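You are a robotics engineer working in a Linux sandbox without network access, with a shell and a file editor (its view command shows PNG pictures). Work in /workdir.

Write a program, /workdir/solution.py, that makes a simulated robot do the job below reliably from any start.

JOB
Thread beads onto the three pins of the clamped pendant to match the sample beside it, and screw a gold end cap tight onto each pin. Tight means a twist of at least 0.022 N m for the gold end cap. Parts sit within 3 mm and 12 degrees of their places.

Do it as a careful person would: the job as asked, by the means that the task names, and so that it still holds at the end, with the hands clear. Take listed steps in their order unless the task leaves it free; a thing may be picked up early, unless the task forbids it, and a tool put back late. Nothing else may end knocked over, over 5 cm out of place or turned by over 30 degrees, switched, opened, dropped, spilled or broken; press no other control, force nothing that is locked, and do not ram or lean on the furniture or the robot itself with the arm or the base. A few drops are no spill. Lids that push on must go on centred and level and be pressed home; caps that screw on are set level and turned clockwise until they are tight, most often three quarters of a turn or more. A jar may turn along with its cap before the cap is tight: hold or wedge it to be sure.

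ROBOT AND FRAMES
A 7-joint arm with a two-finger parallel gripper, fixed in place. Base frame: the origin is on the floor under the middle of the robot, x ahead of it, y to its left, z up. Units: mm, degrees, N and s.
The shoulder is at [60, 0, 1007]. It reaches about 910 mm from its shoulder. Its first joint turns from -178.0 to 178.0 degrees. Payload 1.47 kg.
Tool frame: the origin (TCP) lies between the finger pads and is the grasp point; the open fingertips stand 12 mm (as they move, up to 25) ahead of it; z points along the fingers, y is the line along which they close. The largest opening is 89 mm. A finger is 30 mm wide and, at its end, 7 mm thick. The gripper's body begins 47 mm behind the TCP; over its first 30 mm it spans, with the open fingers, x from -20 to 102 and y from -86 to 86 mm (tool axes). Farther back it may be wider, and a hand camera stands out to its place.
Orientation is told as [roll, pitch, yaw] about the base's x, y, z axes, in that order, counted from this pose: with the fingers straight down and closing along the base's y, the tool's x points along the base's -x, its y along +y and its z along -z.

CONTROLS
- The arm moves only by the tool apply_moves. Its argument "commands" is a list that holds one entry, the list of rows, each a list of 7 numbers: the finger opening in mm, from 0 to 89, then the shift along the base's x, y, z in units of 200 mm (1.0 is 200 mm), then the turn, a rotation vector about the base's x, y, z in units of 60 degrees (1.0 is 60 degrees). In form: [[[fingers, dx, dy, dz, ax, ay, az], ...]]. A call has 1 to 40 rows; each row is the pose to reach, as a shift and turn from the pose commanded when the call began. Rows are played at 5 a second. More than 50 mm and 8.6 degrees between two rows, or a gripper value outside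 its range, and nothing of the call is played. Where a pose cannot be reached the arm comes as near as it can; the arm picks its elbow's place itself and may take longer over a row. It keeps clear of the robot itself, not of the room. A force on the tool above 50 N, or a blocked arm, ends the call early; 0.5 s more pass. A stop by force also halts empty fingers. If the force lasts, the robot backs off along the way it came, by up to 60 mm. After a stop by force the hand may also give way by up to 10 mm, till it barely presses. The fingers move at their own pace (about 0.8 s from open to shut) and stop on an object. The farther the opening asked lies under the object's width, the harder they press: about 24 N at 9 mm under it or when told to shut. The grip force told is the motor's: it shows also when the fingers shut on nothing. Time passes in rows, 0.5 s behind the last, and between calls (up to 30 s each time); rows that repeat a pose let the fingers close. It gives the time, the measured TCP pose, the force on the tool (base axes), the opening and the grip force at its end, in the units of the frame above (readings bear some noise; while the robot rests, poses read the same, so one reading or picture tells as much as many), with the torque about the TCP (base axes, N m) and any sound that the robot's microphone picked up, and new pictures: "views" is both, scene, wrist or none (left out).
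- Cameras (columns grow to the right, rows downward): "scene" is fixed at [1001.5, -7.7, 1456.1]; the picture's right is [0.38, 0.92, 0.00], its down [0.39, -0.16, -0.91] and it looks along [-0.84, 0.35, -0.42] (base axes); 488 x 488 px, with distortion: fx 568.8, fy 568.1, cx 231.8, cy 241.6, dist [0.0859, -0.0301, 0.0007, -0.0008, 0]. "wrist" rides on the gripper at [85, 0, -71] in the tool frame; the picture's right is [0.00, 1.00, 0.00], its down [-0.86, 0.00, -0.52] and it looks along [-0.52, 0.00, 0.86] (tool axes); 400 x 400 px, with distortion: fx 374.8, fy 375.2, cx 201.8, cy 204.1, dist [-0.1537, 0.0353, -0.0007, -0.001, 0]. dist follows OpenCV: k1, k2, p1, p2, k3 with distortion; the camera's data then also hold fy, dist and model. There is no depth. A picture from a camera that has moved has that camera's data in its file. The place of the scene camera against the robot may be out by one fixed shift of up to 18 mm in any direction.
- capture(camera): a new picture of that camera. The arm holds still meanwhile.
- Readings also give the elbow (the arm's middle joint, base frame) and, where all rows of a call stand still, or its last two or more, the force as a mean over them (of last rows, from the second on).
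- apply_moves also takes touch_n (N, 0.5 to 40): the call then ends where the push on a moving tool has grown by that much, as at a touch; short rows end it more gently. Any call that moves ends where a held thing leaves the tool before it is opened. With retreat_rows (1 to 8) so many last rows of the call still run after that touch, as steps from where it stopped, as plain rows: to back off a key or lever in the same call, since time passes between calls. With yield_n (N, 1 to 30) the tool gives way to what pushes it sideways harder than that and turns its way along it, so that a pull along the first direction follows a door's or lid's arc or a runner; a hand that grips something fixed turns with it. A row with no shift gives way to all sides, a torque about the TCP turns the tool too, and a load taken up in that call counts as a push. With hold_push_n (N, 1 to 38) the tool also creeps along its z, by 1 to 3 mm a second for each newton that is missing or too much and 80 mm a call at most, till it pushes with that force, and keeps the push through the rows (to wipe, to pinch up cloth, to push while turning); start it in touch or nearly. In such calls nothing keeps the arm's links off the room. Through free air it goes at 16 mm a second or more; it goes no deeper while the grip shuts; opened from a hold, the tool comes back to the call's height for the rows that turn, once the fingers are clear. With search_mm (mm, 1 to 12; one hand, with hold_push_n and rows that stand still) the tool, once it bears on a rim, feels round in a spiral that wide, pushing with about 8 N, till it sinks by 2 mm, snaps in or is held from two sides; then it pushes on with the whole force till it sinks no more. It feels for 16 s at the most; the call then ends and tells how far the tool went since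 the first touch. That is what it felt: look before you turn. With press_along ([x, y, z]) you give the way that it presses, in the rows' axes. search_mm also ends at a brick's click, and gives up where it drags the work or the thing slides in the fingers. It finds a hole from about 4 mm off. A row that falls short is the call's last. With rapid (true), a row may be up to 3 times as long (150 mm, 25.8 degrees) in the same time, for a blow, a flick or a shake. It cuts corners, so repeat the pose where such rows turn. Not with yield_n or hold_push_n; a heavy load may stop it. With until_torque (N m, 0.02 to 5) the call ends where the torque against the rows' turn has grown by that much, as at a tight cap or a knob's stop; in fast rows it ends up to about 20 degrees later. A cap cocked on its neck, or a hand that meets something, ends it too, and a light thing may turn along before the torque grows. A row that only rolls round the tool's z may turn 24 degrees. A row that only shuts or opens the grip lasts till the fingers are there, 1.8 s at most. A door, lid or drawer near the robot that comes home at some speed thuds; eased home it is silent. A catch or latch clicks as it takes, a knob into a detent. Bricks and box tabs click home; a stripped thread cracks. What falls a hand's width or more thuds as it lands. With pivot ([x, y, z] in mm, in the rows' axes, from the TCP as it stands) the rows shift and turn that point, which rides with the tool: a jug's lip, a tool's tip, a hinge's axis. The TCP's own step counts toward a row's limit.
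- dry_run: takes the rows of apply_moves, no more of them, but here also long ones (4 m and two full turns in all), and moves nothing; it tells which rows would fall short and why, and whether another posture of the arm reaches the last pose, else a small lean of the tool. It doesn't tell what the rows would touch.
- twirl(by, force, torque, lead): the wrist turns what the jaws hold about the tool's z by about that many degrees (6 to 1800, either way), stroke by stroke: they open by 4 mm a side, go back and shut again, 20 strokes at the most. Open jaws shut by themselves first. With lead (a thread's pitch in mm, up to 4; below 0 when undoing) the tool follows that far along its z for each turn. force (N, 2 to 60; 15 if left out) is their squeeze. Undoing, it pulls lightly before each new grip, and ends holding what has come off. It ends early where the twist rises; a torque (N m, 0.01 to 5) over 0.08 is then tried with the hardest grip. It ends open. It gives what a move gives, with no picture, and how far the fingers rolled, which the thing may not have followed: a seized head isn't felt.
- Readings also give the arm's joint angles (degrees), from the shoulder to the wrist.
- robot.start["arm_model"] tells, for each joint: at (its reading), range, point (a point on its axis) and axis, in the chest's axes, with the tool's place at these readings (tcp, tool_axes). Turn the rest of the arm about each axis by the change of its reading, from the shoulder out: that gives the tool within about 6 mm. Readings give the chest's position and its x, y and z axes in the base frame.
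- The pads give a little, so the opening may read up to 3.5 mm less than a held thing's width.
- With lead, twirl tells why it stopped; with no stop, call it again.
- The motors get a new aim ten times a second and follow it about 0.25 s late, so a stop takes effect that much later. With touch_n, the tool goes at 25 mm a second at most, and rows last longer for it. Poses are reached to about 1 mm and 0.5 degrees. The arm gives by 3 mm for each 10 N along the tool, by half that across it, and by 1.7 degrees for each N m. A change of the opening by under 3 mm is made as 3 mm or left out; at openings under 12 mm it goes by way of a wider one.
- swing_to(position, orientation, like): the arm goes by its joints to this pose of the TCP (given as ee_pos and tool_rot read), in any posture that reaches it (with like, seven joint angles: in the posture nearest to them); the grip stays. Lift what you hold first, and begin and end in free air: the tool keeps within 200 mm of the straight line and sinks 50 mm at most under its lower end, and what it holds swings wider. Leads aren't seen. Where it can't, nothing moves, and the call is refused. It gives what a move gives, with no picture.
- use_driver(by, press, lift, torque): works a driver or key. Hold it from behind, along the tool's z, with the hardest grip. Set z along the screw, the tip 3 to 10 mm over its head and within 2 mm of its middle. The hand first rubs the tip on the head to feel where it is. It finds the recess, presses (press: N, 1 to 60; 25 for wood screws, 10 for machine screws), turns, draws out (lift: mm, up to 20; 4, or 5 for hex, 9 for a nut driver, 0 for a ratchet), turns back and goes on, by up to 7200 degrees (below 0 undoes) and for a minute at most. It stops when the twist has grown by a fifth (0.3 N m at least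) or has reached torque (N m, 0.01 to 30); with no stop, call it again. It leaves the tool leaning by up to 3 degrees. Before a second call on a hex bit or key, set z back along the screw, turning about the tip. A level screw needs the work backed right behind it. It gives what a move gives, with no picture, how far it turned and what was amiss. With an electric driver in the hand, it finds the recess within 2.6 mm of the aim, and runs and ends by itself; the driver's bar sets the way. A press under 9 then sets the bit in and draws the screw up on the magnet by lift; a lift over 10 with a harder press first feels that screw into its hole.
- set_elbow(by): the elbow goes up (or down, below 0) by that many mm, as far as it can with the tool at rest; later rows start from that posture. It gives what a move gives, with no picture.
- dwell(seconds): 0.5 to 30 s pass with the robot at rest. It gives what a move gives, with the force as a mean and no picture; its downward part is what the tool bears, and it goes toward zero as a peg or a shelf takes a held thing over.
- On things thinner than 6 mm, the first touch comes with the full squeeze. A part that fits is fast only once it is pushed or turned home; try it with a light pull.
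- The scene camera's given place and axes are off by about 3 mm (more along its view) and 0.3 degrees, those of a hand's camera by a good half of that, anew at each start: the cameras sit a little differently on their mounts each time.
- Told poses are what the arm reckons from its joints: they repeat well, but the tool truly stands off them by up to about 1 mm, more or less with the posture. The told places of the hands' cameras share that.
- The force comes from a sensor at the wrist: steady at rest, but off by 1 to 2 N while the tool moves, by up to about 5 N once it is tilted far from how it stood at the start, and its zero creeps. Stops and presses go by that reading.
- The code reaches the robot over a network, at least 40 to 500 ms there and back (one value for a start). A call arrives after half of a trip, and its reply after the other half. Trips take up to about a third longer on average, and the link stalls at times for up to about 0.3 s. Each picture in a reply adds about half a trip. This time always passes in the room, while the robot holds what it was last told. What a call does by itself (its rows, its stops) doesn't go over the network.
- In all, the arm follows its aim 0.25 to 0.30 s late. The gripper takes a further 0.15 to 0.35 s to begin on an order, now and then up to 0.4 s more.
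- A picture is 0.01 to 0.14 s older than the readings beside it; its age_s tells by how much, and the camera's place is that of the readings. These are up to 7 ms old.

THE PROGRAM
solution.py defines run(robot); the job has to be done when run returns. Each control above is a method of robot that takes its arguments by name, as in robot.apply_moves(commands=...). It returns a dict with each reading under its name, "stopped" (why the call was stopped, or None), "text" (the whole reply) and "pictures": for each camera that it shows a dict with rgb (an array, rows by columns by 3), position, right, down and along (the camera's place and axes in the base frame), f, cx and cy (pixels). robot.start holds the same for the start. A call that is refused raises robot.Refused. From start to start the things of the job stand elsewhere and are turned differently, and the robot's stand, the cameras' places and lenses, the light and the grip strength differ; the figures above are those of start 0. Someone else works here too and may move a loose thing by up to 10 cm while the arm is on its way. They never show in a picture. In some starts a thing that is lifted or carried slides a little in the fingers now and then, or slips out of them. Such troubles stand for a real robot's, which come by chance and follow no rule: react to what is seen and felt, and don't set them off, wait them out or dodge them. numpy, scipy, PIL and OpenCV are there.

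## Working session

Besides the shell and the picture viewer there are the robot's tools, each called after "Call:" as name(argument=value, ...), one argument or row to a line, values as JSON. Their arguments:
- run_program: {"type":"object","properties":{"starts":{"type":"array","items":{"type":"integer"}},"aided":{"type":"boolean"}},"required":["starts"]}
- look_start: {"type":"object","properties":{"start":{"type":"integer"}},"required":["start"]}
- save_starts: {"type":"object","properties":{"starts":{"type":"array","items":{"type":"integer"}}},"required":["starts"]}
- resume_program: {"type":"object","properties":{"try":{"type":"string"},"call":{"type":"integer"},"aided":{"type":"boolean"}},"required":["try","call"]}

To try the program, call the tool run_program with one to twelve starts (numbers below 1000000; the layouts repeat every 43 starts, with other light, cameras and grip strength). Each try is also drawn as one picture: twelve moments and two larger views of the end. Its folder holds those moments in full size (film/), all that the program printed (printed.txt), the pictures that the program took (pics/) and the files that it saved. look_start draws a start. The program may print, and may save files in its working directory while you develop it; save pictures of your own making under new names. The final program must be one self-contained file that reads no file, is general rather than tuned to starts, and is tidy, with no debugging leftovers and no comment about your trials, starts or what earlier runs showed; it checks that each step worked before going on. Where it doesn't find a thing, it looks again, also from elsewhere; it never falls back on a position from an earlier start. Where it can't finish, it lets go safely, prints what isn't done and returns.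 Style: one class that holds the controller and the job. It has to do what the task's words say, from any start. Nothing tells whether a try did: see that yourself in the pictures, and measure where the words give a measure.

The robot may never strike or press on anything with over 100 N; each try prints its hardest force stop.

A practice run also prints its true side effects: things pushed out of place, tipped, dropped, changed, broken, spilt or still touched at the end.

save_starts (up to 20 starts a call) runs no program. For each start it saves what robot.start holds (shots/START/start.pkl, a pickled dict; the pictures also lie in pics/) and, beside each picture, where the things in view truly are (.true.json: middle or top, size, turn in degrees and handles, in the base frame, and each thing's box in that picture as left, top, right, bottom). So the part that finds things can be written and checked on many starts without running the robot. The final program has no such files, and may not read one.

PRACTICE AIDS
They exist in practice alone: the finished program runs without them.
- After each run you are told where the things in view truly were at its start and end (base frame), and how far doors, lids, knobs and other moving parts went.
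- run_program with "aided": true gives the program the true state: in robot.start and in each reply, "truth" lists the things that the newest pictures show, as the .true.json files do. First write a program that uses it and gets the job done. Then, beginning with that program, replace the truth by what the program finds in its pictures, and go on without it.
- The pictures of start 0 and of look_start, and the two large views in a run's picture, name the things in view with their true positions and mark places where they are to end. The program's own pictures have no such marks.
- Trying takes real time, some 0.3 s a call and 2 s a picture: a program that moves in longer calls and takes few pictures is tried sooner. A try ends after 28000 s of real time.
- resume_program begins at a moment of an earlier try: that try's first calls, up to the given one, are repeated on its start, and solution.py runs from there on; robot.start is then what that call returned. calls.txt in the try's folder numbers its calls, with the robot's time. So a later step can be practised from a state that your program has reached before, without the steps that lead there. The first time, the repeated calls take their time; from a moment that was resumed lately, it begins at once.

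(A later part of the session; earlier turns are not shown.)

```bash
cd /workdir; cat src/6_pick.py; cat dev/r2.py dev/r3.py dev/r4.py dev/hook.py dev/build.sh; cat src/run.txt
```

```text
    # ------------------------------------------------------------------ picking up and setting down

    def clutter(self, views, points):
        """How surely something other than bench or board is at each point, from 0 to 1."""
        maps = [self.sample(v, ndimage.maximum_filter(1 - self.feature(v, "plain"), 3), points)
                for v in views]
        return np.min([np.where(seen, values, 1.0) for values, seen in maps], 0)

    def relief(self, points):
        """The height above the bench of the board or the clamp's foot at or close by each point."""
        radii = np.linalg.norm((points - self.clamp.place)[..., :2], axis=-1)
        heights = FOOT * (radii < FOOT_RADIUS + 2)
        for board in self.boards:
            inside = np.abs((points - board.place) @ self.plan_axes(board.turn).T).max(-1)
            heights = np.maximum(heights, BOARD * (inside < BOARD_HALF_WIDTH + 3))
        return heights

    def other_pieces(self, piece):
        """Points on the tops of the other pieces."""
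        rim = 8 * self.unit(np.arange(0.0, 360.0, 60.0))
        tops = [np.append(spot.place[:2], self.bench + 14) + rim
                for spot in self.spots if spot is not piece.spot]
        return np.reshape(tops, (-1, 3))

    def fingertips(self, poses, openings):
        """For each pose, points of the patches that the fingertips sweep as they shut."""
        x, y = (v.ravel() for v in np.meshgrid(np.linspace(-15, 15, 9),
                                               [-1, -0.8, -0.55, -0.3, 0.3, 0.55, 0.8, 1]))
        tips = np.stack(np.broadcast_arrays(x, y * (openings[:, None] / 2 + 7.5), FINGERTIP), -1)
        return poses[:, None, :3] + tips @ self.axes(poses).transpose(0, 2, 1)

    def grip_options(self, piece):
        """Hand poses round a piece, as deep as the ground allows, with their openings and
        the angles by which the fingers stand askew to its flat sides."""
        bearing, spin, sides = piece.guess[3], piece.guess[5], SHAPES[piece.shape][0]
        if piece.stance == "standing":
            bearing, turns = bearing + spin + 90, np.arange(0.0, 360.0, 15.0)
        else:
            turns, sides = np.arange(0.0, 360.0, 90.0), 0
        turn, lean, ahead = (v.ravel() for v in np.meshgrid(
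            turns, np.arange(-30.0, 41.0, 5.0), np.arange(-12.0, 12.1, 1.5)))
        heading = bearing + turn
        places = piece.guess[:3] + ahead[:, None] * self.unit(heading)
        poses = np.column_stack([places, heading, lean])
        tools = self.axes(poses)
        openings = 2 * self.extent(piece.shape, piece.guess[None], tools[..., 1])[0] + 9
        poses[:, :3] -= FINGERTIP * tools[..., 2]
        floor = piece.ground + np.where(lean == 0, 2, 1)
        poses[:, 2] += floor - self.fingertips(poses, openings)[..., 2].min(1)
        for _ in range(2):
            tips = self.fingertips(poses, openings)
            sunk = np.maximum(self.bench + self.relief(tips) + 0.8 - tips[..., 2], 0).max(1)
            poses[:, :3] += tools[..., 2] * (sunk / tools[:, 2, 2])[:, None]
        return self.unwound(poses), openings, np.abs(self.wrap(turn * sides)) / max(sides, 1)

    def place_cost(self, piece, poses, openings):
        """What speaks against each grip where it is: reach, clutter and earlier failures."""
        reach = np.minimum(self.reach_left(poses), self.reach_left(self.shifted(25 * UP, poses)))
        tips = self.fingertips(poses, openings)
        middles = tips.mean(1)
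        tips[..., 2] = piece.ground
        unknown = (np.linalg.norm(tips - piece.guess[:3], axis=2) > 15) & (self.relief(tips) < FOOT)
        under_tips = np.sort(self.clutter(piece.views, tips) * unknown, 1)[:, -4:].mean(1)
        cameras = poses[:, :3] + self.axes(poses) @ (CAMERA_PLACE + 12 * np.array([1, 0, 1]))
        ring = self.bench * UP + 20 * self.unit(np.arange(0, 360, 45))
        under_camera = self.clutter(self.overview, cameras[:, None] * [1, 1, 0] + ring).max(1)
        cost = (30 * np.maximum(5 - reach, 0) + 250 * under_tips
                + 5 * under_camera * np.maximum(self.bench + 60 - cameras[:, 2], 0))
        for middle, heading in self.failed_grips:
            cost += 300 * np.exp(-(np.linalg.norm(middles - middle, axis=1) / 8) ** 2
                                 - (self.wrap(poses[:, 3] - heading, 180) / 25) ** 2)
        self.under = under_tips  #dbg
        return cost

    def rated_grips(self, piece, heading):
        """All grips on a piece, cheapest first: those from which it can be threaded, then those
        that stand it up or shift it, and last those too shallow for more than a sweep aside."""
        middle, axis = (v[0] for v in self.stances(piece.guess[None])[:2])
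        standing, cap = piece.stance == "standing", piece.shape == "cap"
        poses, openings, askew = self.grip_options(piece)
        tools, lean = self.axes(poses), poses[:, 4]
        local, bore = np.einsum("nij,ni->nj", tools, middle - poses[:, :3]), axis @ tools
        off_middle = np.abs(local[:, 0])
        direct = standing & (lean == 0) & (off_middle < (3.1 if cap else 6.1)) & (askew < 1)
        cost = np.where(direct, 2 * off_middle, 100 + np.abs(lean) / 2 + off_middle + 3 * askew)

        # Leaning the hand stands the piece up, unless it would tip back or fall too far.
        slant = np.degrees(np.arctan2(bore[:, 0], -bore[:, 2]))
        upright = self.wrap(slant - 15, 360 if cap else 180) + 15
        set_lean = np.clip(upright, -25, 50)
        set_poses = poses * [0, 0, 0, 1, 0] + np.outer(set_lean, [0, 0, 0, 0, 1])
        fall = (np.sum(self.axes(set_poses)[:, 2] * local, 1) - self.lowest(set_poses)
                - (middle[2] - piece.ground if standing else 8.5))
        awkward = 8 * np.maximum(np.abs(upright - set_lean) - 20, 0) + 25 * np.maximum(fall, 0)
        shift_only = ~np.bool_(standing) & ((np.abs(bore[:, 1]) > 0.2) | (awkward > 220))
        set_lean = np.where(shift_only, np.maximum(lean, -25), set_lean)
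        cost += np.where(shift_only, 220, awkward)

        # Flat sides can be held by their upper half, round ones only past their middle.
        deepest = FINGERTIP + np.where((askew < 20) & (SHAPES[piece.shape][0] > 0), 0.5, -2.0)
        sweep = local[:, 2] > deepest + 0.8
        deepest[sweep] = FINGERTIP + 1.0
        cost[sweep] = 450 + off_middle[sweep]
        cost += 60 * np.maximum(local[:, 2] - deepest, 0) + 40 * np.maximum(off_middle - 11, 0)
        cost += self.place_cost(piece, poses, openings) + np.abs(poses[:, 3] - heading) / 15
        for k in np.argsort(cost):
            self.dbg = (round(upright[k]), "shift" * int(shift_only[k]), round(self.under[k], 2))  #dbg
            yield SimpleNamespace(piece=piece, pose=poses[k], opening=openings[k], local=local[k],
                                  direct=direct[k] and not sweep[k], sweep=sweep[k], cost=cost[k],
                                  set_lean=set_lean[k], deepest=max(deepest[k], local[k, 2]))

    def sweep_room(self, grip, side, near):
        """The least gap round the hand as it sweeps to its left (1) or right (-1)."""
        way = np.append(side * self.unit(grip.pose[3] + 90), [0, 0])
        poses = grip.pose + np.outer(np.linspace(8, SWEEP, 5), way)
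        tips = self.fingertips(poses, np.full(len(poses), grip.opening))
        blocked = np.any(self.bench + self.relief(tips) > tips[..., 2])
        return -1.0 if blocked else self.clearance(poses, grip.opening, near).min()

    def plan_grip(self, piece, heading):
        """The cheapest grip that has room, with its way in; the hand is to end at this heading."""
        others = self.other_pieces(piece)
        near = self.fixtures[np.linalg.norm(self.fixtures[:, :2] - piece.guess[:2], axis=1) < 220]
        best, least = None, 1500.0
        for grip in self.rated_grips(piece, heading):
            if grip.cost > least:
                break
            way_in = self.withdrawn(grip.pose, np.arange(0, 130, 12))
            room = self.clearance(way_in, grip.opening, near).min()
            if grip.sweep and room > 0:
                sides = {side: self.sweep_room(grip, side, np.vstack([near, others]))
                         for side in (-1, 1)}
                grip.sweep = max(sides, key=sides.get)
                room = min(room, sides[grip.sweep])
            cost = (grip.cost + 20 * max(8 - room, 0)
                    + 25 * max(6 - self.clearance(grip.pose[None], grip.opening, others)[0], 0))
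            if room > 0 and cost < least:
                best, least = grip, cost
                dbg = (*self.dbg, "room", round(room, 1))  #dbg
        if best is None:
            raise RuntimeError(f"the {piece.spot.colour} {piece.shape} piece cannot be gripped")
        print("grip", best.pose, best.local, best.direct, "sweep" * bool(best.sweep), round(least), *dbg)  #dbg
        self.least = least  #dbg
        for back in np.arange(HOVER, 130, 15):
            best.entry = self.withdrawn(best.pose, back)
            above = best.entry + np.outer(np.arange(0, TALLEST, 12), [0, 0, 1, 0, 0])
            if not best.pose[4] or self.clearance(above, best.opening, near).min() > 8:
                break
        return best

    def holds(self):
        return self.opening < 6 < self.width

    def pick_up(self, grip):
        """Takes the piece if it still lies as it was seen; tells whether it is in the hand."""
        self.set_fingers(grip.opening, 0)
        if self.travel(grip.entry):
            if self.move(self.withdrawn(grip.pose, HOVER), stride=25, rest=1, views="wrist"):
                if not self.lies_still(grip.piece, self.picture()):
                    self.move(grip.entry, stride=25)
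                    return False
                if self.reach_round(grip):
                    (self.sweep_aside if grip.sweep else self.close_on)(grip)
            self.move(grip.entry, stride=25)
        if self.grip is None:
            self.failed_grips.append((self.withdrawn(grip.pose, -FINGERTIP)[:3], grip.pose[3]))
        return self.grip is not None

    def lies_still(self, piece, view):
        guess, mark = self.refit(piece, view, piece.guess, np.array([3, 3, 0, 0, 0, 0]))
        print("hover", guess[:2] - piece.guess[:2], round(mark, 2))  #dbg
        return mark > 0.3 and np.linalg.norm(guess[:2] - piece.guess[:2]) < 2.8

    def reach_round(self, grip):
        """Lowers the open fingers round the piece; tells whether they got deep enough."""
        along = self.axes(grip.pose)[:, 2]
        depth = (grip.pose[:3] - self.pose[:3]) @ along
        if self.lower((depth - 6, 4), (6, 2), touch=4, along=along):
            print("touched", (grip.pose[:3] - self.pose[:3]) @ along)  #dbg
            if (grip.piece.guess[:3] - self.pose[:3]) @ along > grip.deepest + 1:
                return False
            self.move(self.shifted(1.3 * UP))
        return True

    def sweep_aside(self, grip):
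        """Slides the piece out of a tight place with the inside of one finger."""
        start = self.pose
        self.lower((SWEEP, 3), touch=6, along=grip.sweep * self.unit(start[3] + 90))
        shift = self.pose[:3] - start[:3]
        print("swept", shift, self.reply["stopped"])  #dbg
        grip.piece.spot.place = grip.piece.spot.place + 0.9 * shift
        grip.entry = self.shifted(shift, grip.entry)

    def close_on(self, grip):
        """Shuts the fingers on the piece; opens them again if it is not caught."""
        piece = grip.piece
        self.set_fingers(0)
        grip.local = (piece.guess[:3] - self.pose[:3]) @ self.axes(self.pose) * [1, 0, 1]
        print("gripped", grip.local, self.width)  #dbg
        if self.holds():
            self.forget(piece.spot)
            self.grip = grip
        else:
            self.set_fingers(grip.opening)

    def free_place(self, grip):
        """The hand's pose for setting the held piece down on a flat, empty place near by."""
        grid = self.level_grid(self.clamp.place, 340, 5, self.bench + 2)
        rough = (ndimage.maximum_filter(self.clutter(self.overview, grid), 13)
                 + ndimage.morphological_gradient(self.relief(grid), 13) / BOARD)
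        places, rough = grid[::3, ::3].reshape(-1, 3), rough[::3, ::3].ravel()
        near = np.vstack([self.fixtures, self.other_pieces(grip.piece)])
        room = np.linalg.norm(places[:, None, :2] - near[:, :2], axis=2).min(1)
        clamp = np.linalg.norm(places - self.clamp.place, axis=1)
        radius = np.linalg.norm(places[:, :2] - self.shoulder[:2], axis=1)
        cost = (500 * rough + 10 * np.maximum(45 - room, 0) + 5 * np.maximum(125 - clamp, 0)
                + 5 * np.maximum(np.abs(radius - 460) - 120, 0)
                + np.linalg.norm(places[:, :2] - self.pose[:2], axis=1) / 4)
        for place in places[np.argsort(cost)[:200]]:
            poses = self.unwound([
                self.holding_pose(place + 7 * UP, grip.local, heading, grip.set_lean)
                for heading in self.azimuth(place) + np.arange(-90, 91, 30)])
            fine = ((self.clearance(poses, 30, self.fixtures) > 15) & (self.reach_left(poses) > 20)
                    & (self.clearance(poses, 30, near) > 3))
            if fine.any():
                return poses[fine][np.abs(poses[fine, 3] - self.pose[3]).argmin()]
        raise RuntimeError("there is no free place on the bench")

    def put_back(self):
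        """Stands the held piece on a free place, as nearly upright as the hand can, and lets go."""
        grip = self.grip
        if self.holds():
            pose = self.free_place(grip)
            self.travel(self.shifted(18 * UP, pose))
        if self.holds():
            self.lower((self.pose[2] - pose[2] - 8, 4), (18, 1.6))
            place = self.pose[:3] + self.axes(self.pose) @ grip.local
            print("set down", place, self.lowest(self.pose) - self.bench)  #dbg
            self.spots.append(SimpleNamespace(place=place, colour=grip.piece.spot.colour,
                                              strength=1.0, shape=grip.piece.shape))
        else: print("lost", self.pose)  #dbg
        self.release(grip.opening, 25)

    def release(self, opening, height):
        self.set_fingers(opening)
        self.grip = None
        self.rise(height)



def run(robot):
    import builtins
    j = PendantJob(Tap(robot))
    j.robot.job = j
    try: j.run()
    except KeyboardInterrupt: builtins.print('WATCHDOG')
    finally: builtins.print([l.strip() for l in open('calls.log') if l.startswith(('# Done', '# Not', '# Pin'))], j.reply['clock'])


class Dropper(PendantJob):
    """Development only: lets each piece fall once near the clamp, to practise the recovery."""
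    def bring(s, *a):
        s.to_drop = True
        return super().bring(*a)
    def sits_true(s, grip, view):
        if not s.to_drop: return super().sits_true(grip, view)
        s.to_drop = False
        r = s.dice
        off = r.uniform(25, 75) * s.unit(s.outward + r.choice([0, 180, 180]) + r.uniform(-50, 50))
        s.move(np.array([*(s.clamp.place + off)[:2], *s.pose[2:]]))
        s.set_fingers(30)
        print('DROPPED', grip.piece.spot.colour, grip.piece.shape, s.pose, off)
        return False


def run(robot):
    import builtins
    j = Dropper(Tap(robot))
    j.dice = np.random.default_rng(int(abs(robot.start['ee_pos'][0]) * 10))
    j.robot.job = j; j.robot.most = 1300; j.robot.longest = 3200
    try: j.run()
    except KeyboardInterrupt: builtins.print('WATCHDOG')
    finally: builtins.print([l.strip() for l in open('calls.log') if l.startswith(('# Done', '# Not', '# Pin'))], j.reply['clock'])


class Feeler(PendantJob):
    """Development only: also feels the stack after each piece, to check that reading."""
    def thread_bead(s, bead, pin):
        if pin.beads == 0 and pin is s.pins[0]: print('EMPTY'); s.feel_stack(pin)
        super().thread_bead(bead, pin)
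        if pin is not s.pins[0]: print('AFTER', bead.shape); s.feel_stack(pin)
    def tighten_cap(s, pin):
        super().tighten_cap(pin); print('AFTER cap'); s.feel_stack(pin)


def run(robot):
    import builtins
    j = (Feeler if robot.start['ee_pos'][1] > 0 else PendantJob)(Tap(robot))
    j.robot.job = j
    try: j.run()
    except KeyboardInterrupt: builtins.print('WATCHDOG')
    finally: builtins.print([l.strip() for l in open('calls.log') if l.startswith(('# Done', '# Not', '# Pin'))], j.reply['clock'])


class Tap:
    """Development wrapper: keeps every picture and a short line for every call."""
    def __init__(s, robot):
        import pickle
        s.r, s.start, s.Refused, s.pics, s.tag, s.n = robot, robot.start, robot.Refused, [], '', 0
        s.truth, s.most, s.longest, s.t0 = None, 800, 1700, robot.start['clock']
        s.f = open('calls.log', 'w', buffering=1)
        s.pk = open('views.pkl', 'wb')
        np.set_printoptions(suppress=True, linewidth=200, precision=2)
        global print
        print = s.say
    def say(s, *a, end='\n'):
        s.f.write('# ' + ' '.join(str(x) for x in a) + end)
    def keep(s, picture, pose, opening):
        import pickle, sys
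        fr = sys._getframe(3); names = []
        if fr.f_code.co_name == 'look': fr = fr.f_back
        while fr and fr.f_code.co_name != 'run':
            names.append(fr.f_code.co_name); fr = fr.f_back
        pickle.dump(dict(picture=picture, pose=np.array(pose), opening=opening, tag=names, call=s.n, truth=s.truth, state=dict(bias=s.job.bias.copy(), mount=s.job.mount.copy(), cast=s.job.cast, bench=s.job.bench)), s.pk); s.pk.flush()
        s.pics.append(0); s.say('view', len(s.pics) - 1, names[:2])
    def __getattr__(s, name):
        def call(**kw):
            if s.n > s.most or s.job.reply['clock'] - s.t0 > s.longest: raise KeyboardInterrupt('watchdog')
            d = getattr(s.r, name)(**kw); s.n += 1
            o = {k: v for k, v in kw.items() if k not in ('commands', 'views')}
            if 'ee_pos' in d:
                extra = ' '.join(l for l in d['text'].split('\n') if ':' not in l or l.split(':')[0] not in ('clock','ee_pos','tool_rot','contact_force','wrist_torque','gripper_width','gripper_force','joint angles','elbow','chest position','chest axes'))
                if 'joints allow' in extra: extra = extra[:extra.index('joints allow')] + extra[extra.index('joints allow'):].partition(']')[2]
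                s.f.write(f"{s.n} {name[:5]} {len(kw['commands'][0]) if 'commands' in kw else ''} {o or ''} t={d['clock']} p={d['ee_pos']} r={d['tool_rot']} F={d['contact_force']} T={d['wrist_torque']} w={d['gripper_width']}/{d['gripper_force']} j={[round(x) for x in d['joint angles']]} e={round(d['elbow'][2])} {(d['stopped'] or '')[:90]} {extra.replace(d['stopped'] or '~', '')[:200]}\n")
                s.truth = d.get('truth') or s.truth
                for t in (d.get('truth') or []) if d.get('pictures') else []:
                    if 'centre' in t and t['name'].endswith(('bead', 'cap')):
                        R = (Rotation.from_euler('xyz', d['tool_rot'], degrees=True) * Rotation.from_quat([0, 1, 0, 0])).as_matrix()
                        l = (np.array(t['centre']) - d['ee_pos']) @ R
                        if np.linalg.norm(l[:2]) < 16: s.f.write(f"#T {t['name']} {t['centre']} local {l.round(1)} yaw {t['yaw']} tilt {t['tilt']}\n")
            else:
                s.f.write(f"{s.n} {name} {d.get('text','')[:300] if name!='capture' else ''}\n")
            return d
        return call
#!/bin/bash
# build.sh runner.py  -> development solution.py ;  build.sh final -> clean solution.py
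cd /workdir
if [ "$1" = final ]; then cat src/*.py src/run.txt | grep -v '#dbg' > solution.py
else cat src/*.py dev/hook.py dev/$1 > solution.py; fi
python -m py_compile solution.py && wc -l solution.py


def run(robot):
    PendantJob(robot).run()
```

```bash
cd /workdir; ls runs | tail -30; grep -h "searched\|cap down to\|down to" runs/028_start37/printed.txt | head -40; grep -l searched runs/*/printed.txt
```

```text
026_start6
026_start7
026_start8
026_start9
027_start13
027_start15
027_start16
027_start18
027_start19
027_start20
027_start22
027_start24
027_start26
027_start27
027_start28
027_start29
028_start21
028_start23
028_start30
028_start32
028_start34
028_start35
028_start36
028_start37
028_start38
028_start41
028_start42
028_start9
029_start37
030_start37
```

```bash
cd /workdir; grep -l searched runs/*/calls.log; for f in $(grep -l searched runs/*/calls.log); do echo == $f; grep -B4 -A4 "searched" $f | cut -c1-330; done | head -120
```

```text
runs/017_start40/calls.log
runs/019_start0/calls.log
runs/019_start2/calls.log
runs/019_start5/calls.log
runs/020_start0/calls.log
runs/020_start5/calls.log
runs/026_start1/calls.log
runs/028_start35/calls.log
runs/028_start37/calls.log
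== runs/017_start40/calls.log
149 apply 4  t=374.3 p=[412.2, 79.6, 1111.3] r=[-0.1, -0.1, -90.0] F=[0.1, 0.0, -0.3] T=[-0.01, 0.01, 0.01] w=13.6/24.2 j=[66, -30, -38, 114, -18, 91, -59] e=1281  
150 apply 27 {'touch_n': 5} t=376.1 p=[412.2, 79.6, 1105.5] r=[-0.1, -0.1, -90.0] F=[0.2, -0.1, 0.3] T=[0.02, 0.0, 0.01] w=13.6/23.8 j=[65, -30, -38, 115, -18, 90, -59] e=1280 stopped in row 6: the force on the tool changed by as much as was asked; the commanded pos  
# down to -0.4 70.1 13.6
151 apply 3 {'hold_push_n': 4, 'search_mm': 3} t=385.4 p=[412.1, 77.2, 1043.4] r=[-0.1, -0.1, -90.0] F=[-0.1, -0.3, 0.1] T=[0.04, -0.01, 0.0] w=13.6/24.0 j=[63, -32, -40, 126, -20, 80, -58] e=1277  mean force: [-0.12, -0.21, 0.36]  the tool went since the first touch: [0.0, -2.5, -62.2]
# searched -62.5 [ 0.2  -2.04]
152 apply 7 {'touch_n': 5} t=386.9 p=[412.3, 77.7, 1038.4] r=[-0.1, -0.1, -90.0] F=[-0.3, -0.4, 0.1] T=[0.04, -0.03, 0.02] w=13.6/23.2 j=[63, -32, -40, 127, -20, 80, -58] e=1278 stopped in row 5: the force on the tool changed by as much as was asked; the commanded pos  
# down to -67.5 3.0 13.6
153 apply 2  t=388.1 p=[412.3, 77.7, 1038.4] r=[-0.1, -0.1, -90.0] F=[-0.1, -0.3, -0.4] T=[0.04, -0.02, 0.02] w=20.7/0.0 j=[63, -32, -40, 127, -20, 80, -58] e=1278  mean force: [-0.07, -0.34, -0.3] 
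154 apply 2  t=389.1 p=[410.9, 77.7, 1111.8] r=[0.4, 0.1, -90.0] F=[0.1, -0.3, -0.3] T=[0.03, 0.01, 0.0] w=20.7/0.0 j=[63, -30, -36, 115, -18, 90, -60] e=1281  
== runs/019_start0/calls.log
188 apply 4  t=512.5 p=[270.0, 312.0, 1111.3] r=[0.0, 0.0, -45.3] F=[-0.4, 0.4, 0.8] T=[-0.06, -0.1, 0.0] w=13.1/24.0 j=[50, -19, 5, 113, 2, 87, -80] e=1301  
189 apply 19 {'touch_n': 5} t=514.7 p=[269.9, 311.6, 1104.2] r=[0.0, 0.0, -45.3] F=[-0.6, 0.1, 1.3] T=[-0.04, -0.1, 0.0] w=13.1/24.0 j=[50, -20, 5, 114, 2, 86, -80] e=1301 stopped in row 7: the force on the tool changed by as much as was asked; the commanded pos  
# down to -2.0 33.6 13.1
190 apply 3 {'hold_push_n': 4, 'search_mm': 3} t=522.0 p=[270.7, 309.9, 1069.2] r=[0.3, 0.1, -45.3] F=[-0.2, 0.5, 1.2] T=[-0.09, -0.07, -0.01] w=13.1/23.9 j=[50, -20, 5, 121, 2, 80, -81] e=1300 stopped in row 3: it sank and bears again, or is held from two sides; the commanded pose i mean force: [-0.13, 0.33, 2.19]  the tool wen
# searched -37.0 [ 1.11 -1.77]
191 apply 6 {'touch_n': 5} t=523.4 p=[270.7, 310.2, 1069.2] r=[-0.1, 0.0, -45.2] F=[-0.3, 0.3, 1.7] T=[-0.06, -0.06, 0.0] w=13.1/24.0 j=[50, -20, 5, 120, 2, 80, -81] e=1300 stopped in row 3: the force on the tool changed by as much as was asked; the commanded pos  
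# down to -37.0 -1.4 13.1
192 apply 2  t=525.0 p=[270.7, 310.2, 1069.2] r=[-0.1, 0.0, -45.2] F=[-0.3, 0.4, 0.9] T=[-0.06, -0.07, 0.0] w=20.3/0.0 j=[50, -20, 5, 120, 2, 80, -81] e=1300  mean force: [-0.25, 0.4, 1.03] 
193 apply 1  t=525.9 p=[270.4, 310.2, 1111.5] r=[0.0, 0.0, -45.3] F=[-0.4, 0.4, 0.4] T=[-0.07, -0.08, -0.01] w=20.3/0.0 j=[50, -19, 5, 113, 2, 87, -80] e=1301  
--
212 apply 4  t=574.7 p=[293.0, 288.2, 1090.3] r=[-0.1, -0.1, -45.2] F=[-0.1, 0.5, 0.9] T=[-0.07, -0.03, -0.01] w=12.1/23.7 j=[53, -21, -2, 117, -1, 83, -83] e=1300  
213 apply 11 {'touch_n': 4} t=577.1 p=[293.2, 288.5, 1084.1] r=[-0.1, -0.1, -45.2] F=[-0.2, 0.4, 1.8] T=[-0.07, -0.06, -0.01] w=12.1/24.2 j=[53, -21, -2, 118, -1, 82, -83] e=1300 stopped in row 8: the force on the tool changed by as much as was asked; the commanded pos  
# cap down to -1.0
214 apply 3 {'hold_push_n': 4, 'search_mm': 3} t=584.0 p=[294.6, 287.2, 1080.2] r=[0.5, 0.0, -45.1] F=[0.2, 1.0, 2.0] T=[-0.07, -0.03, 0.0] w=12.1/24.2 j=[53, -21, -2, 120, -1, 81, -84] e=1299 stopped in row 3: it sank and bears again, or is held from two sides; the commanded pose i mean force: [0.39, 0.2, 4.78]  the tool went s
# searched -4.9 [ 1.42 -0.71]
215 apply 14 {'until_torque': 0.05} t=587.5 p=[293.1, 287.5, 1080.1] r=[0.3, 0.2, -154.8] F=[2.9, 2.9, 0.8] T=[0.03, -0.1, -0.02] w=12.1/23.9 j=[34, -22, 14, 119, 5, 82, 21] e=1298  
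216 apply 14 {'until_torque': 0.05} t=591.0 p=[293.7, 289.1, 1079.9] r=[-0.5, -0.3, 95.6] F=[3.0, -0.5, 2.7] T=[-0.08, -0.09, -0.01] w=12.1/23.6 j=[15, -25, 28, 119, 12, 82, 124] e=1292  
217 apply 4 {'touch_n': 3} t=592.0 p=[293.7, 289.2, 1079.9] r=[-0.4, -0.1, 95.5] F=[2.3, -0.4, 1.1] T=[-0.08, -0.11, 0.0] w=12.1/23.5 j=[15, -25, 29, 119, 12, 83, 124] e=1293 stopped in row 2: the force on the tool changed by as much as was asked; the commanded pos  
# caught True 0.0
== runs/019_start2/calls.log
50 apply 4  t=142.1 p=[256.1, 328.6, 1090.3] r=[0.0, 0.0, 135.2] F=[-0.1, 0.0, -0.1] T=[0.0, -0.02, 0.01] w=13.3/28.2 j=[38, -19, 17, 115, 6, 83, 99] e=1300  
51 apply 22 {'touch_n': 5} t=143.9 p=[256.2, 329.0, 1085.2] r=[0.1, 0.0, 135.2] F=[0.1, -0.4, 0.3] T=[0.03, 0.05, 0.01] w=13.3/27.8 j=[38, -19, 17, 116, 6, 83, 99] e=1300 stopped in row 6: the force on the tool changed by as much as was asked; the commanded pos  
# down to 0.3 48.5 13.3
52 apply 3 {'hold_push_n': 4, 'search_mm': 3} t=152.8 p=[255.9, 327.2, 1037.0] r=[-0.2, 0.0, 135.1] F=[-0.1, -0.2, 1.0] T=[0.0, 0.01, 0.0] w=13.0/28.1 j=[38, -20, 18, 125, 6, 74, 98] e=1299 stopped in row 3: it sank and bears again, or is held from two sides; the commanded pose i mean force: [0.24, -0.41, 1.3]  the tool went sin
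# searched -47.9 [-0.45 -1.27]
53 apply 6 {'touch_n': 5} t=154.0 p=[255.9, 327.2, 1037.0] r=[-0.2, 0.0, 135.1] F=[-0.1, 0.2, 0.7] T=[-0.05, 0.0, 0.0] w=13.0/28.0 j=[38, -20, 18, 125, 6, 74, 98] e=1299 stopped in row 3: the force on the tool changed by as much as was asked; the commanded pos  
# down to -47.9 0.3 13.0
54 apply 2  t=155.4 p=[255.9, 327.2, 1036.9] r=[-0.2, 0.0, 135.1] F=[-0.1, 0.3, 0.4] T=[-0.04, -0.01, 0.0] w=20.2/0.0 j=[38, -20, 18, 125, 6, 74, 98] e=1299  mean force: [-0.01, 0.25, 0.42] 
55 apply 2  t=156.3 p=[255.9, 327.4, 1090.2] r=[0.2, -0.2, 135.1] F=[0.4, -0.1, 0.0] T=[0.02, 0.06, 0.0] w=20.2/0.0 j=[38, -20, 18, 115, 6, 84, 98] e=1300  
--
74 apply 4  t=206.6 p=[264.3, 319.8, 1089.6] r=[-0.2, 0.1, 132.7] F=[0.1, 0.3, -0.1] T=[-0.03, 0.01, 0.01] w=13.3/27.9 j=[40, -20, 14, 116, 5, 83, 100] e=1300  
75 apply 18 {'touch_n': 5} t=208.4 p=[264.8, 319.8, 1084.3] r=[-0.2, 0.1, 132.7] F=[-0.3, -0.5, 0.7] T=[0.04, -0.02, 0.01] w=13.3/27.7 j=[40, -20, 14, 117, 5, 82, 100] e=1300 stopped in row 6: the force on the tool changed by as much as was asked; the commanded pos  
# down to 0.2 33.2 13.3
76 apply 3 {'hold_push_n': 4, 'search_mm': 3} t=215.3 p=[265.0, 318.2, 1051.3] r=[0.0, -0.2, 132.6] F=[-0.3, -0.2, 0.5] T=[0.03, -0.02, 0.01] w=13.3/28.4 j=[39, -20, 15, 123, 5, 77, 100] e=1299 stopped in row 3: it sank and bears again, or is held from two sides; the commanded pose i mean force: [-0.13, -0.24, 1.46]  the tool we
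# searched -32.8 [ 0.07 -1.31]
77 apply 6 {'touch_n': 5} t=216.6 p=[265.0, 318.1, 1051.3] r=[0.0, -0.2, 132.6] F=[-0.4, -0.3, 0.7] T=[0.01, -0.03, 0.01] w=13.0/27.8 j=[39, -20, 15, 123, 6, 77, 100] e=1299 stopped in row 3: the force on the tool changed by as much as was asked; the commanded pos  
# down to -32.8 0.2 13.0
78 apply 2  t=218.0 p=[265.0, 318.1, 1051.3] r=[0.0, -0.2, 132.6] F=[-0.2, 0.2, 0.1] T=[-0.02, -0.01, 0.01] w=20.5/0.0 j=[39, -20, 15, 123, 6, 77, 100] e=1299  mean force: [-0.28, -0.05, 0.3] 
79 apply 1  t=218.8 p=[265.5, 317.8, 1088.9] r=[0.0, -0.2, 132.6] F=[0.0, -0.1, 0.2] T=[0.02, 0.0, 0.01] w=20.5/0.0 j=[39, -20, 15, 116, 5, 83, 100] e=1300  
--
86 apply 4  t=236.5 p=[261.2, 324.0, 1089.3] r=[0.1, -0.1, 135.0] F=[0.2, -0.1, -0.2] T=[0.03, 0.03, 0.0] w=15.1/27.6 j=[43, -19, 13, 116, 4, 83, 99] e=1301  
87 apply 15 {'touch_n': 5} t=238.2 p=[261.6, 324.1, 1084.3] r=[0.1, -0.1, 135.0] F=[-0.3, -0.1, 0.8] T=[-0.01, -0.01, 0.01] w=15.1/28.6 j=[43, -19, 13, 116, 4, 82, 99] e=1301 stopped in row 6: the force on the tool changed by as much as was asked; the commanded pos  
# down to 0.4 20.3 15.1
88 apply 3 {'hold_push_n': 4, 'search_mm': 3} t=243.9 p=[259.6, 323.4, 1064.3] r=[-0.3, -0.1, 134.9] F=[-0.4, -0.2, 0.6] T=[0.02, -0.04, 0.0] w=15.1/27.6 j=[42, -20, 13, 121, 5, 79, 99] e=1300 stopped in row 3: it sank and bears again, or is held from two sides; the commanded pose i mean force: [-0.22, -0.17, 2.12]  the tool wen
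# searched -19.6 [-1.44 -0.39]
89 apply 6 {'touch_n': 5} t=245.1 p=[259.7, 323.5, 1064.3] r=[-0.3, -0.1, 134.9] F=[-0.2, 0.0, 0.6] T=[-0.03, 0.0, 0.01] w=15.1/28.0 j=[42, -20, 13, 120, 5, 79, 99] e=1300 stopped in row 3: the force on the tool changed by as much as was asked; the commanded pos  
# down to -19.6 0.3 15.1
90 apply 2  t=246.5 p=[259.8, 323.5, 1064.0] r=[-0.1, -0.2, 135.0] F=[-0.2, 0.3, 0.2] T=[-0.05, -0.02, 0.01] w=22.3/0.1 j=[42, -20, 13, 120, 5, 79, 99] e=1300  mean force: [-0.24, 0.21, 0.35] 
91 apply 1  t=247.3 p=[259.3, 323.1, 1089.2] r=[0.0, -0.2, 135.0] F=[-0.3, 0.0, -0.3] T=[0.0, -0.03, 0.0] w=22.0/0.0 j=[42, -20, 13, 116, 5, 83, 99] e=1300  
--
109 apply 4  t=293.8 p=[209.5, 375.0, 1090.7] r=[0.0, 0.2, -45.0] F=[0.0, 0.0, 0.1] T=[0.01, 0.01, 0.0] w=13.7/27.9 j=[47, -15, 18, 112, 5, 83, -71] e=1303  
110 apply 22 {'touch_n': 5} t=296.0 p=[209.5, 374.3, 1079.5] r=[-0.1, 0.1, -45.0] F=[-0.2, 0.0, 0.1] T=[-0.02, -0.01, 0.0] w=13.7/27.7 j=[47, -16, 18, 114, 5, 81, -71] e=1303 stopped in row 9: the force on the tool changed by as much as was asked; the commanded pos  
# down to -5.8 43.4 13.7
111 apply 3 {'hold_push_n': 4, 'search_mm': 3} t=304.9 p=[209.7, 374.0, 1036.0] r=[0.1, 0.1, -45.0] F=[-0.3, 0.2, 0.9] T=[-0.07, -0.02, 0.01] w=13.7/27.5 j=[48, -16, 18, 121, 5, 74, -71] e=1303 stopped in row 3: it sank and bears again, or is held from two sides; the commanded pose i mean force: [-0.66, -1.44, 1.15]  the tool we
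# searched -49.3 [-0.3  -0.81]
112 apply 6 {'touch_n': 5} t=306.1 p=[209.6, 373.9, 1036.0] r=[0.1, 0.1, -45.1] F=[0.1, 0.2, 0.5] T=[-0.04, 0.04, 0.0] w=13.7/28.3 j=[48, -16, 18, 121, 5, 74, -71] e=1303 stopped in row 3: the force on the tool changed by as much as was asked; the commanded pos  
# down to -49.3 -0.1 13.7
113 apply 2  t=307.5 p=[209.7, 373.9, 1036.0] r=[0.1, 0.1, -45.1] F=[0.2, 0.3, 0.1] T=[-0.03, 0.03, 0.01] w=20.5/0.0 j=[48, -16, 18, 121, 5, 74, -71] e=1303  mean force: [0.13, 0.29, 0.16] 
114 apply 2  t=308.4 p=[209.9, 374.1, 1090.7] r=[0.2, 0.1, -45.1] F=[0.0, 0.5, 0.3] T=[-0.06, 0.0, 0.0] w=20.5/0.1 j=[47, -16, 18, 112, 5, 83, -71] e=1303  
--
123 apply 4  t=330.4 p=[212.7, 371.8, 1090.2] r=[0.1, 0.0, -48.0] F=[0.4, 0.3, -0.3] T=[-0.04, 0.06, 0.01] w=13.3/28.0 j=[44, -16, 20, 112, 5, 83, -69] e=1302  
124 apply 18 {'touch_n': 5} t=332.3 p=[212.6, 372.0, 1084.1] r=[0.1, 0.0, -48.0] F=[-0.3, 0.1, 0.7] T=[-0.01, -0.03, 0.0] w=13.3/27.7 j=[44, -16, 20, 113, 5, 82, -69] e=1302 stopped in row 7: the force on the tool changed by as much as was asked; the commanded pos  
# down to -0.9 33.1 13.3
125 apply 3 {'hold_push_n': 4, 'search_mm': 3} t=339.3 p=[212.5, 371.0, 1051.0] r=[0.0, 0.0, -48.0] F=[-0.3, 0.3, 1.2] T=[-0.07, -0.01, 0.01] w=13.3/27.3 j=[45, -16, 20, 119, 6, 77, -69] e=1302 stopped in row 3: it sank and bears again, or is held from two sides; the commanded pose i mean force: [-0.56, -0.07, 1.66]  the tool we
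# searched -34.0 [-0.2  -1.09]
126 apply 6 {'touch_n': 5} t=340.5 p=[212.3, 371.1, 1051.0] r=[0.0, 0.0, -48.0] F=[-0.2, 0.2, 1.1] T=[-0.06, 0.01, 0.01] w=13.3/27.8 j=[45, -16, 20, 119, 6, 77, -69] e=1302 stopped in row 3: the force on the tool changed by as much as was asked; the commanded pos  
# down to -34.0 0.0 13.3
127 apply 2  t=341.9 p=[212.3, 371.1, 1050.9] r=[0.0, 0.0, -48.0] F=[-0.1, 0.4, 0.5] T=[-0.07, -0.02, 0.01] w=20.5/0.1 j=[45, -16, 20, 119, 6, 77, -69] e=1302  mean force: [-0.23, 0.37, 0.45] 
128 apply 1  t=342.7 p=[212.6, 370.8, 1090.1] r=[0.0, 0.0, -48.0] F=[0.1, -0.1, -0.7] T=[0.0, 0.02, -0.01] w=20.5/0.1 j=[44, -16, 20, 112, 5, 83, -69] e=1302  
--
139 apply 4  t=372.6 p=[213.2, 371.6, 1090.9] r=[-0.2, 0.0, -45.0] F=[-0.2, 0.6, -0.1] T=[-0.08, -0.02, 0.0] w=14.8/27.9 j=[47, -15, 18, 112, 5, 83, -72] e=1303  
140 apply 15 {'touch_n': 5} t=374.7 p=[213.0, 372.4, 1083.8] r=[-0.2, 0.0, -45.0] F=[0.1, 0.3, 0.6] T=[-0.07, 0.04, 0.01] w=14.8/27.5 j=[47, -15, 18, 113, 5, 82, -72] e=1303 stopped in row 7: the force on the tool changed by as much as was asked; the commanded pos  
# down to -1.8 19.1 14.8
141 apply 3 {'hold_push_n': 4, 'search_mm': 3} t=381.1 p=[211.8, 371.5, 1063.5] r=[-0.1, -0.2, -45.0] F=[-0.1, 0.7, 0.7] T=[-0.1, -0.02, 0.02] w=14.0/27.5 j=[47, -16, 18, 116, 5, 79, -72] e=1302 stopped in row 3: it sank and bears again, or is held from two sides; the commanded pose i mean force: [-0.28, -0.6, 2.48]  the tool we
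# searched -22.1 [-1.02 -0.49]
142 apply 6 {'touch_n': 5} t=382.3 p=[211.8, 371.5, 1063.4] r=[-0.1, -0.2, -45.0] F=[0.2, 0.6, 0.8] T=[-0.1, 0.03, 0.01] w=14.0/27.9 j=[47, -16, 18, 116, 5, 79, -72] e=1302 stopped in row 3: the force on the tool changed by as much as was asked; the commanded pos  
# down to -22.2 -1.3 14.0
143 apply 2  t=383.7 p=[211.9, 371.5, 1063.4] r=[-0.1, -0.2, -45.0] F=[0.2, 0.9, 0.2] T=[-0.12, 0.04, 0.0] w=21.2/0.1 j=[47, -16, 18, 116, 5, 79, -72] e=1302  mean force: [0.14, 0.68, 0.14] 
144 apply 1  t=384.5 p=[211.7, 371.5, 1090.8] r=[0.2, -0.2, -45.0] F=[-0.5, -0.1, -0.1] T=[0.02, -0.06, 0.0] w=21.2/0.1 j=[46, -16, 18, 112, 5, 83, -72] e=1303  
--
151 apply 4  t=401.7 p=[236.5, 348.5, 1111.6] r=[0.2, -0.1, -45.0] F=[-0.5, 0.3, 0.3] T=[-0.03, -0.07, 0.0] w=14.0/27.8 j=[48, -17, 13, 110, 4, 86, -75] e=1302  
152 apply 25 {'touch_n': 5} t=403.4 p=[236.4, 348.6, 1106.2] r=[0.1, -0.1, -45.0] F=[0.1, 0.5, 0.0] T=[-0.07, 0.03, 0.01] w=13.7/28.1 j=[48, -17, 13, 111, 4, 86, -75] e=1302 stopped in row 6: the force on the tool changed by as much as was asked; the commanded pos  
# down to -0.5 69.7 13.7
153 apply 3 {'hold_push_n': 4, 'search_mm': 3} t=413.4 p=[235.7, 347.7, 1043.5] r=[0.2, -0.1, -45.0] F=[0.1, 0.3, -0.1] T=[-0.03, 0.02, 0.01] w=13.7/27.8 j=[48, -18, 13, 122, 4, 75, -76] e=1301  mean force: [0.1, 0.44, 0.64]  the tool went since the first touch: [-1.0, -1.2, -62.4]
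# searched -63.2 [-0.74 -0.69]
154 apply 7 {'touch_n': 5} t=415.3 p=[235.4, 347.7, 1036.7] r=[0.1, -0.1, -45.0] F=[0.1, 0.6, 0.4] T=[-0.06, 0.01, 0.01] w=13.7/27.9 j=[48, -18, 13, 123, 4, 74, -76] e=1301 stopped in row 6: the force on the tool changed by as much as was asked; the commanded pos  
# down to -70.0 0.2 13.7
155 apply 2  t=416.7 p=[235.5, 347.7, 1036.7] r=[-0.3, 0.1, -45.0] F=[0.1, 0.3, 0.0] T=[-0.04, 0.02, 0.0] w=20.9/0.0 j=[48, -18, 13, 123, 4, 75, -76] e=1302  mean force: [0.12, 0.38, 0.01] 
156 apply 2  t=417.6 p=[234.8, 347.3, 1111.7] r=[-0.2, 0.2, -45.0] F=[0.3, 0.6, -0.3] T=[-0.08, 0.04, 0.01] w=20.9/0.0 j=[47, -17, 13, 110, 4, 87, -75] e=1302  
--
166 apply 4  t=445.9 p=[234.9, 349.1, 1111.5] r=[-0.2, 0.0, -32.7] F=[0.2, 1.0, -0.4] T=[-0.14, 0.03, 0.0] w=15.5/27.9 j=[45, -17, 16, 110, 4, 87, -88] e=1302  
167 apply 24 {'touch_n': 5} t=448.3 p=[234.2, 349.5, 1098.2] r=[-0.2, 0.0, -32.7] F=[-0.6, 0.2, 0.1] T=[-0.04, -0.02, -0.01] w=15.5/27.4 j=[45, -17, 16, 112, 5, 85, -88] e=1302 stopped in row 9: the force on the tool changed by as much as was asked; the commanded pos  
# down to -8.1 53.0 15.5
168 apply 3 {'hold_push_n': 4, 'search_mm': 3} t=460.9 p=[234.2, 349.3, 1058.4] r=[0.2, 0.1, -32.6] F=[-2.4, -0.5, 1.0] T=[-0.14, 0.08, 0.01] w=15.5/28.2 j=[45, -18, 16, 120, 5, 78, -89] e=1301  mean force: [-2.82, -1.14, 1.29] 
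# searched -47.9 [-0.58 -0.1 ]
169 apply 8 {'touch_n': 5} t=462.9 p=[233.9, 349.1, 1045.9] r=[0.2, 0.1, -32.5] F=[-0.5, 0.5, 0.0] T=[-0.11, 0.02, 0.01] w=15.5/27.6 j=[45, -18, 16, 122, 5, 76, -89] e=1301 stopped in row 7: the force on the tool changed by as much as was asked; the commanded pos  
# down to -60.4 0.7 15.5
170 apply 2  t=464.3 p=[235.1, 349.7, 1046.0] r=[0.2, 0.1, -32.5] F=[-0.1, 0.5, -0.2] T=[-0.05, 0.0, 0.01] w=22.7/0.0 j=[45, -18, 16, 122, 5, 76, -89] e=1301  mean force: [-0.36, 0.33, -0.17] 
171 apply 2  t=465.3 p=[234.6, 349.5, 1112.3] r=[-0.2, 0.1, -32.6] F=[0.5, 0.6, 0.1] T=[-0.05, 0.07, 0.0] w=22.7/0.0 j=[44, -17, 16, 110, 4, 87, -88] e=1302  
== runs/019_start5/calls.log
79 apply 4  t=249.0 p=[256.3, 395.6, 1090.3] r=[0.0, 0.0, 135.2] F=[0.1, -0.1, 0.1] T=[0.02, 0.02, 0.0] w=15.1/21.2 j=[9, -12, 49, 104, 9, 83, 101] e=1301  
80 apply 15 {'touch_n': 5} t=251.2 p=[255.7, 395.9, 1084.2] r=[0.0, 0.0, 135.2] F=[-0.1, -0.2, 0.3] T=[-0.02, 0.01, 0.01] w=15.1/21.9 j=[9, -12, 49, 105, 9, 82, 101] e=1301 stopped in row 7: the force on the tool changed by as much as was asked; the commanded pos  
# down to -1.1 19.8 15.1
81 apply 3 {'hold_push_n': 4, 'search_mm': 3} t=257.1 p=[257.2, 395.1, 1064.0] r=[0.0, 0.0, 135.2] F=[0.3, -0.3, 0.4] T=[0.01, 0.06, 0.01] w=15.1/21.5 j=[9, -12, 49, 109, 9, 79, 101] e=1301 stopped in row 3: it sank and bears again, or is held from two sides; the commanded pose i mean force: [0.4, 0.06, 1.9]  the tool went since
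# searched -21.3 [ 1.08 -0.07]
82 apply 6 {'touch_n': 5} t=258.5 p=[257.5, 395.5, 1064.1] r=[0.0, 0.0, 135.2] F=[0.2, -0.3, 0.5] T=[0.01, 0.05, 0.01] w=15.1/21.6 j=[9, -12, 49, 109, 9, 79, 101] e=1301 stopped in row 3: the force on the tool changed by as much as was asked; the commanded pos  
# down to -21.2 -0.3 15.1
83 apply 2  t=260.1 p=[257.5, 395.5, 1064.1] r=[0.0, 0.0, 135.2] F=[0.2, -0.1, 0.0] T=[0.01, 0.04, 0.01] w=22.4/0.2 j=[9, -12, 49, 109, 9, 79, 101] e=1301  mean force: [0.12, -0.14, 0.16] 
84 apply 1  t=261.1 p=[257.4, 395.1, 1090.9] r=[0.0, 0.0, 135.1] F=[0.3, -0.3, -0.1] T=[0.03, 0.03, 0.0] w=22.4/0.1 j=[9, -11, 49, 104, 9, 83, 101] e=1301  
```

```bash
cd /workdir; grep -h "# cap down to" runs/02[678]*/calls.log | awk '{print $5}' | sort -n | uniq -c | tr '\n' ';'; echo; grep -h "# down to" runs/02[678]*/calls.log | awk '{print $5}' | sort -n | uniq -c | tr '\n' ';'; echo; grep -h "# caught" runs/02[678]*/calls.log | awk '{printf "%.1f\n", $3}' | sort -n | uniq -c | tr '\n' ';'
```

```text
      1 -6.3;      1 -6.2;      2 -5.8;      1 -5.7;      4 -5.6;      2 -5.5;      2 -5.4;      2 -5.3;      7 -5.2;     10 -5.1;      5 -5.0;      9 -4.9;     12 -4.8;     15 -4.7;      4 -4.6;      7 -4.5;      3 -4.4;      4 -4.3;      2 -4.1;      2 -4.0;      1 -3.9;      1 -3.8;      1 -3.7;      2 -3.6;      1 -3.4;      1 -3.3;
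      1 -2.8;      1 -2.3;      1 -2.2;      1 -2.1;      1 -2.0;      1 -1.9;      1 -1.8;      3 -1.6;      2 -1.4;      3 -1.3;      2 -1.2;      2 -1.1;      3 -1.0;      6 -0.9;      5 -0.8;      8 -0.7;     11 -0.6;      9 -0.5;      9 -0.4;     19 -0.3;     22 -0.2;     21 -0.1;     13 -0.0;     11 0.0;     25 0.1;     20 0.2;     25 0.3;     35 0.4;     16 0.5;     25 0.6;     16 0.7;     17 0.8;     12 0.9;      4 1.0;      7 1.1;      6 1.2;      3 1.3;      4 1.4;      1 1.5;      1 1.9;      1 2.2;      1 18.3;      1 21.4;      1 48.3;      1 69.0;
      3 -0.1;     90 0.0;      9 0.1;
```

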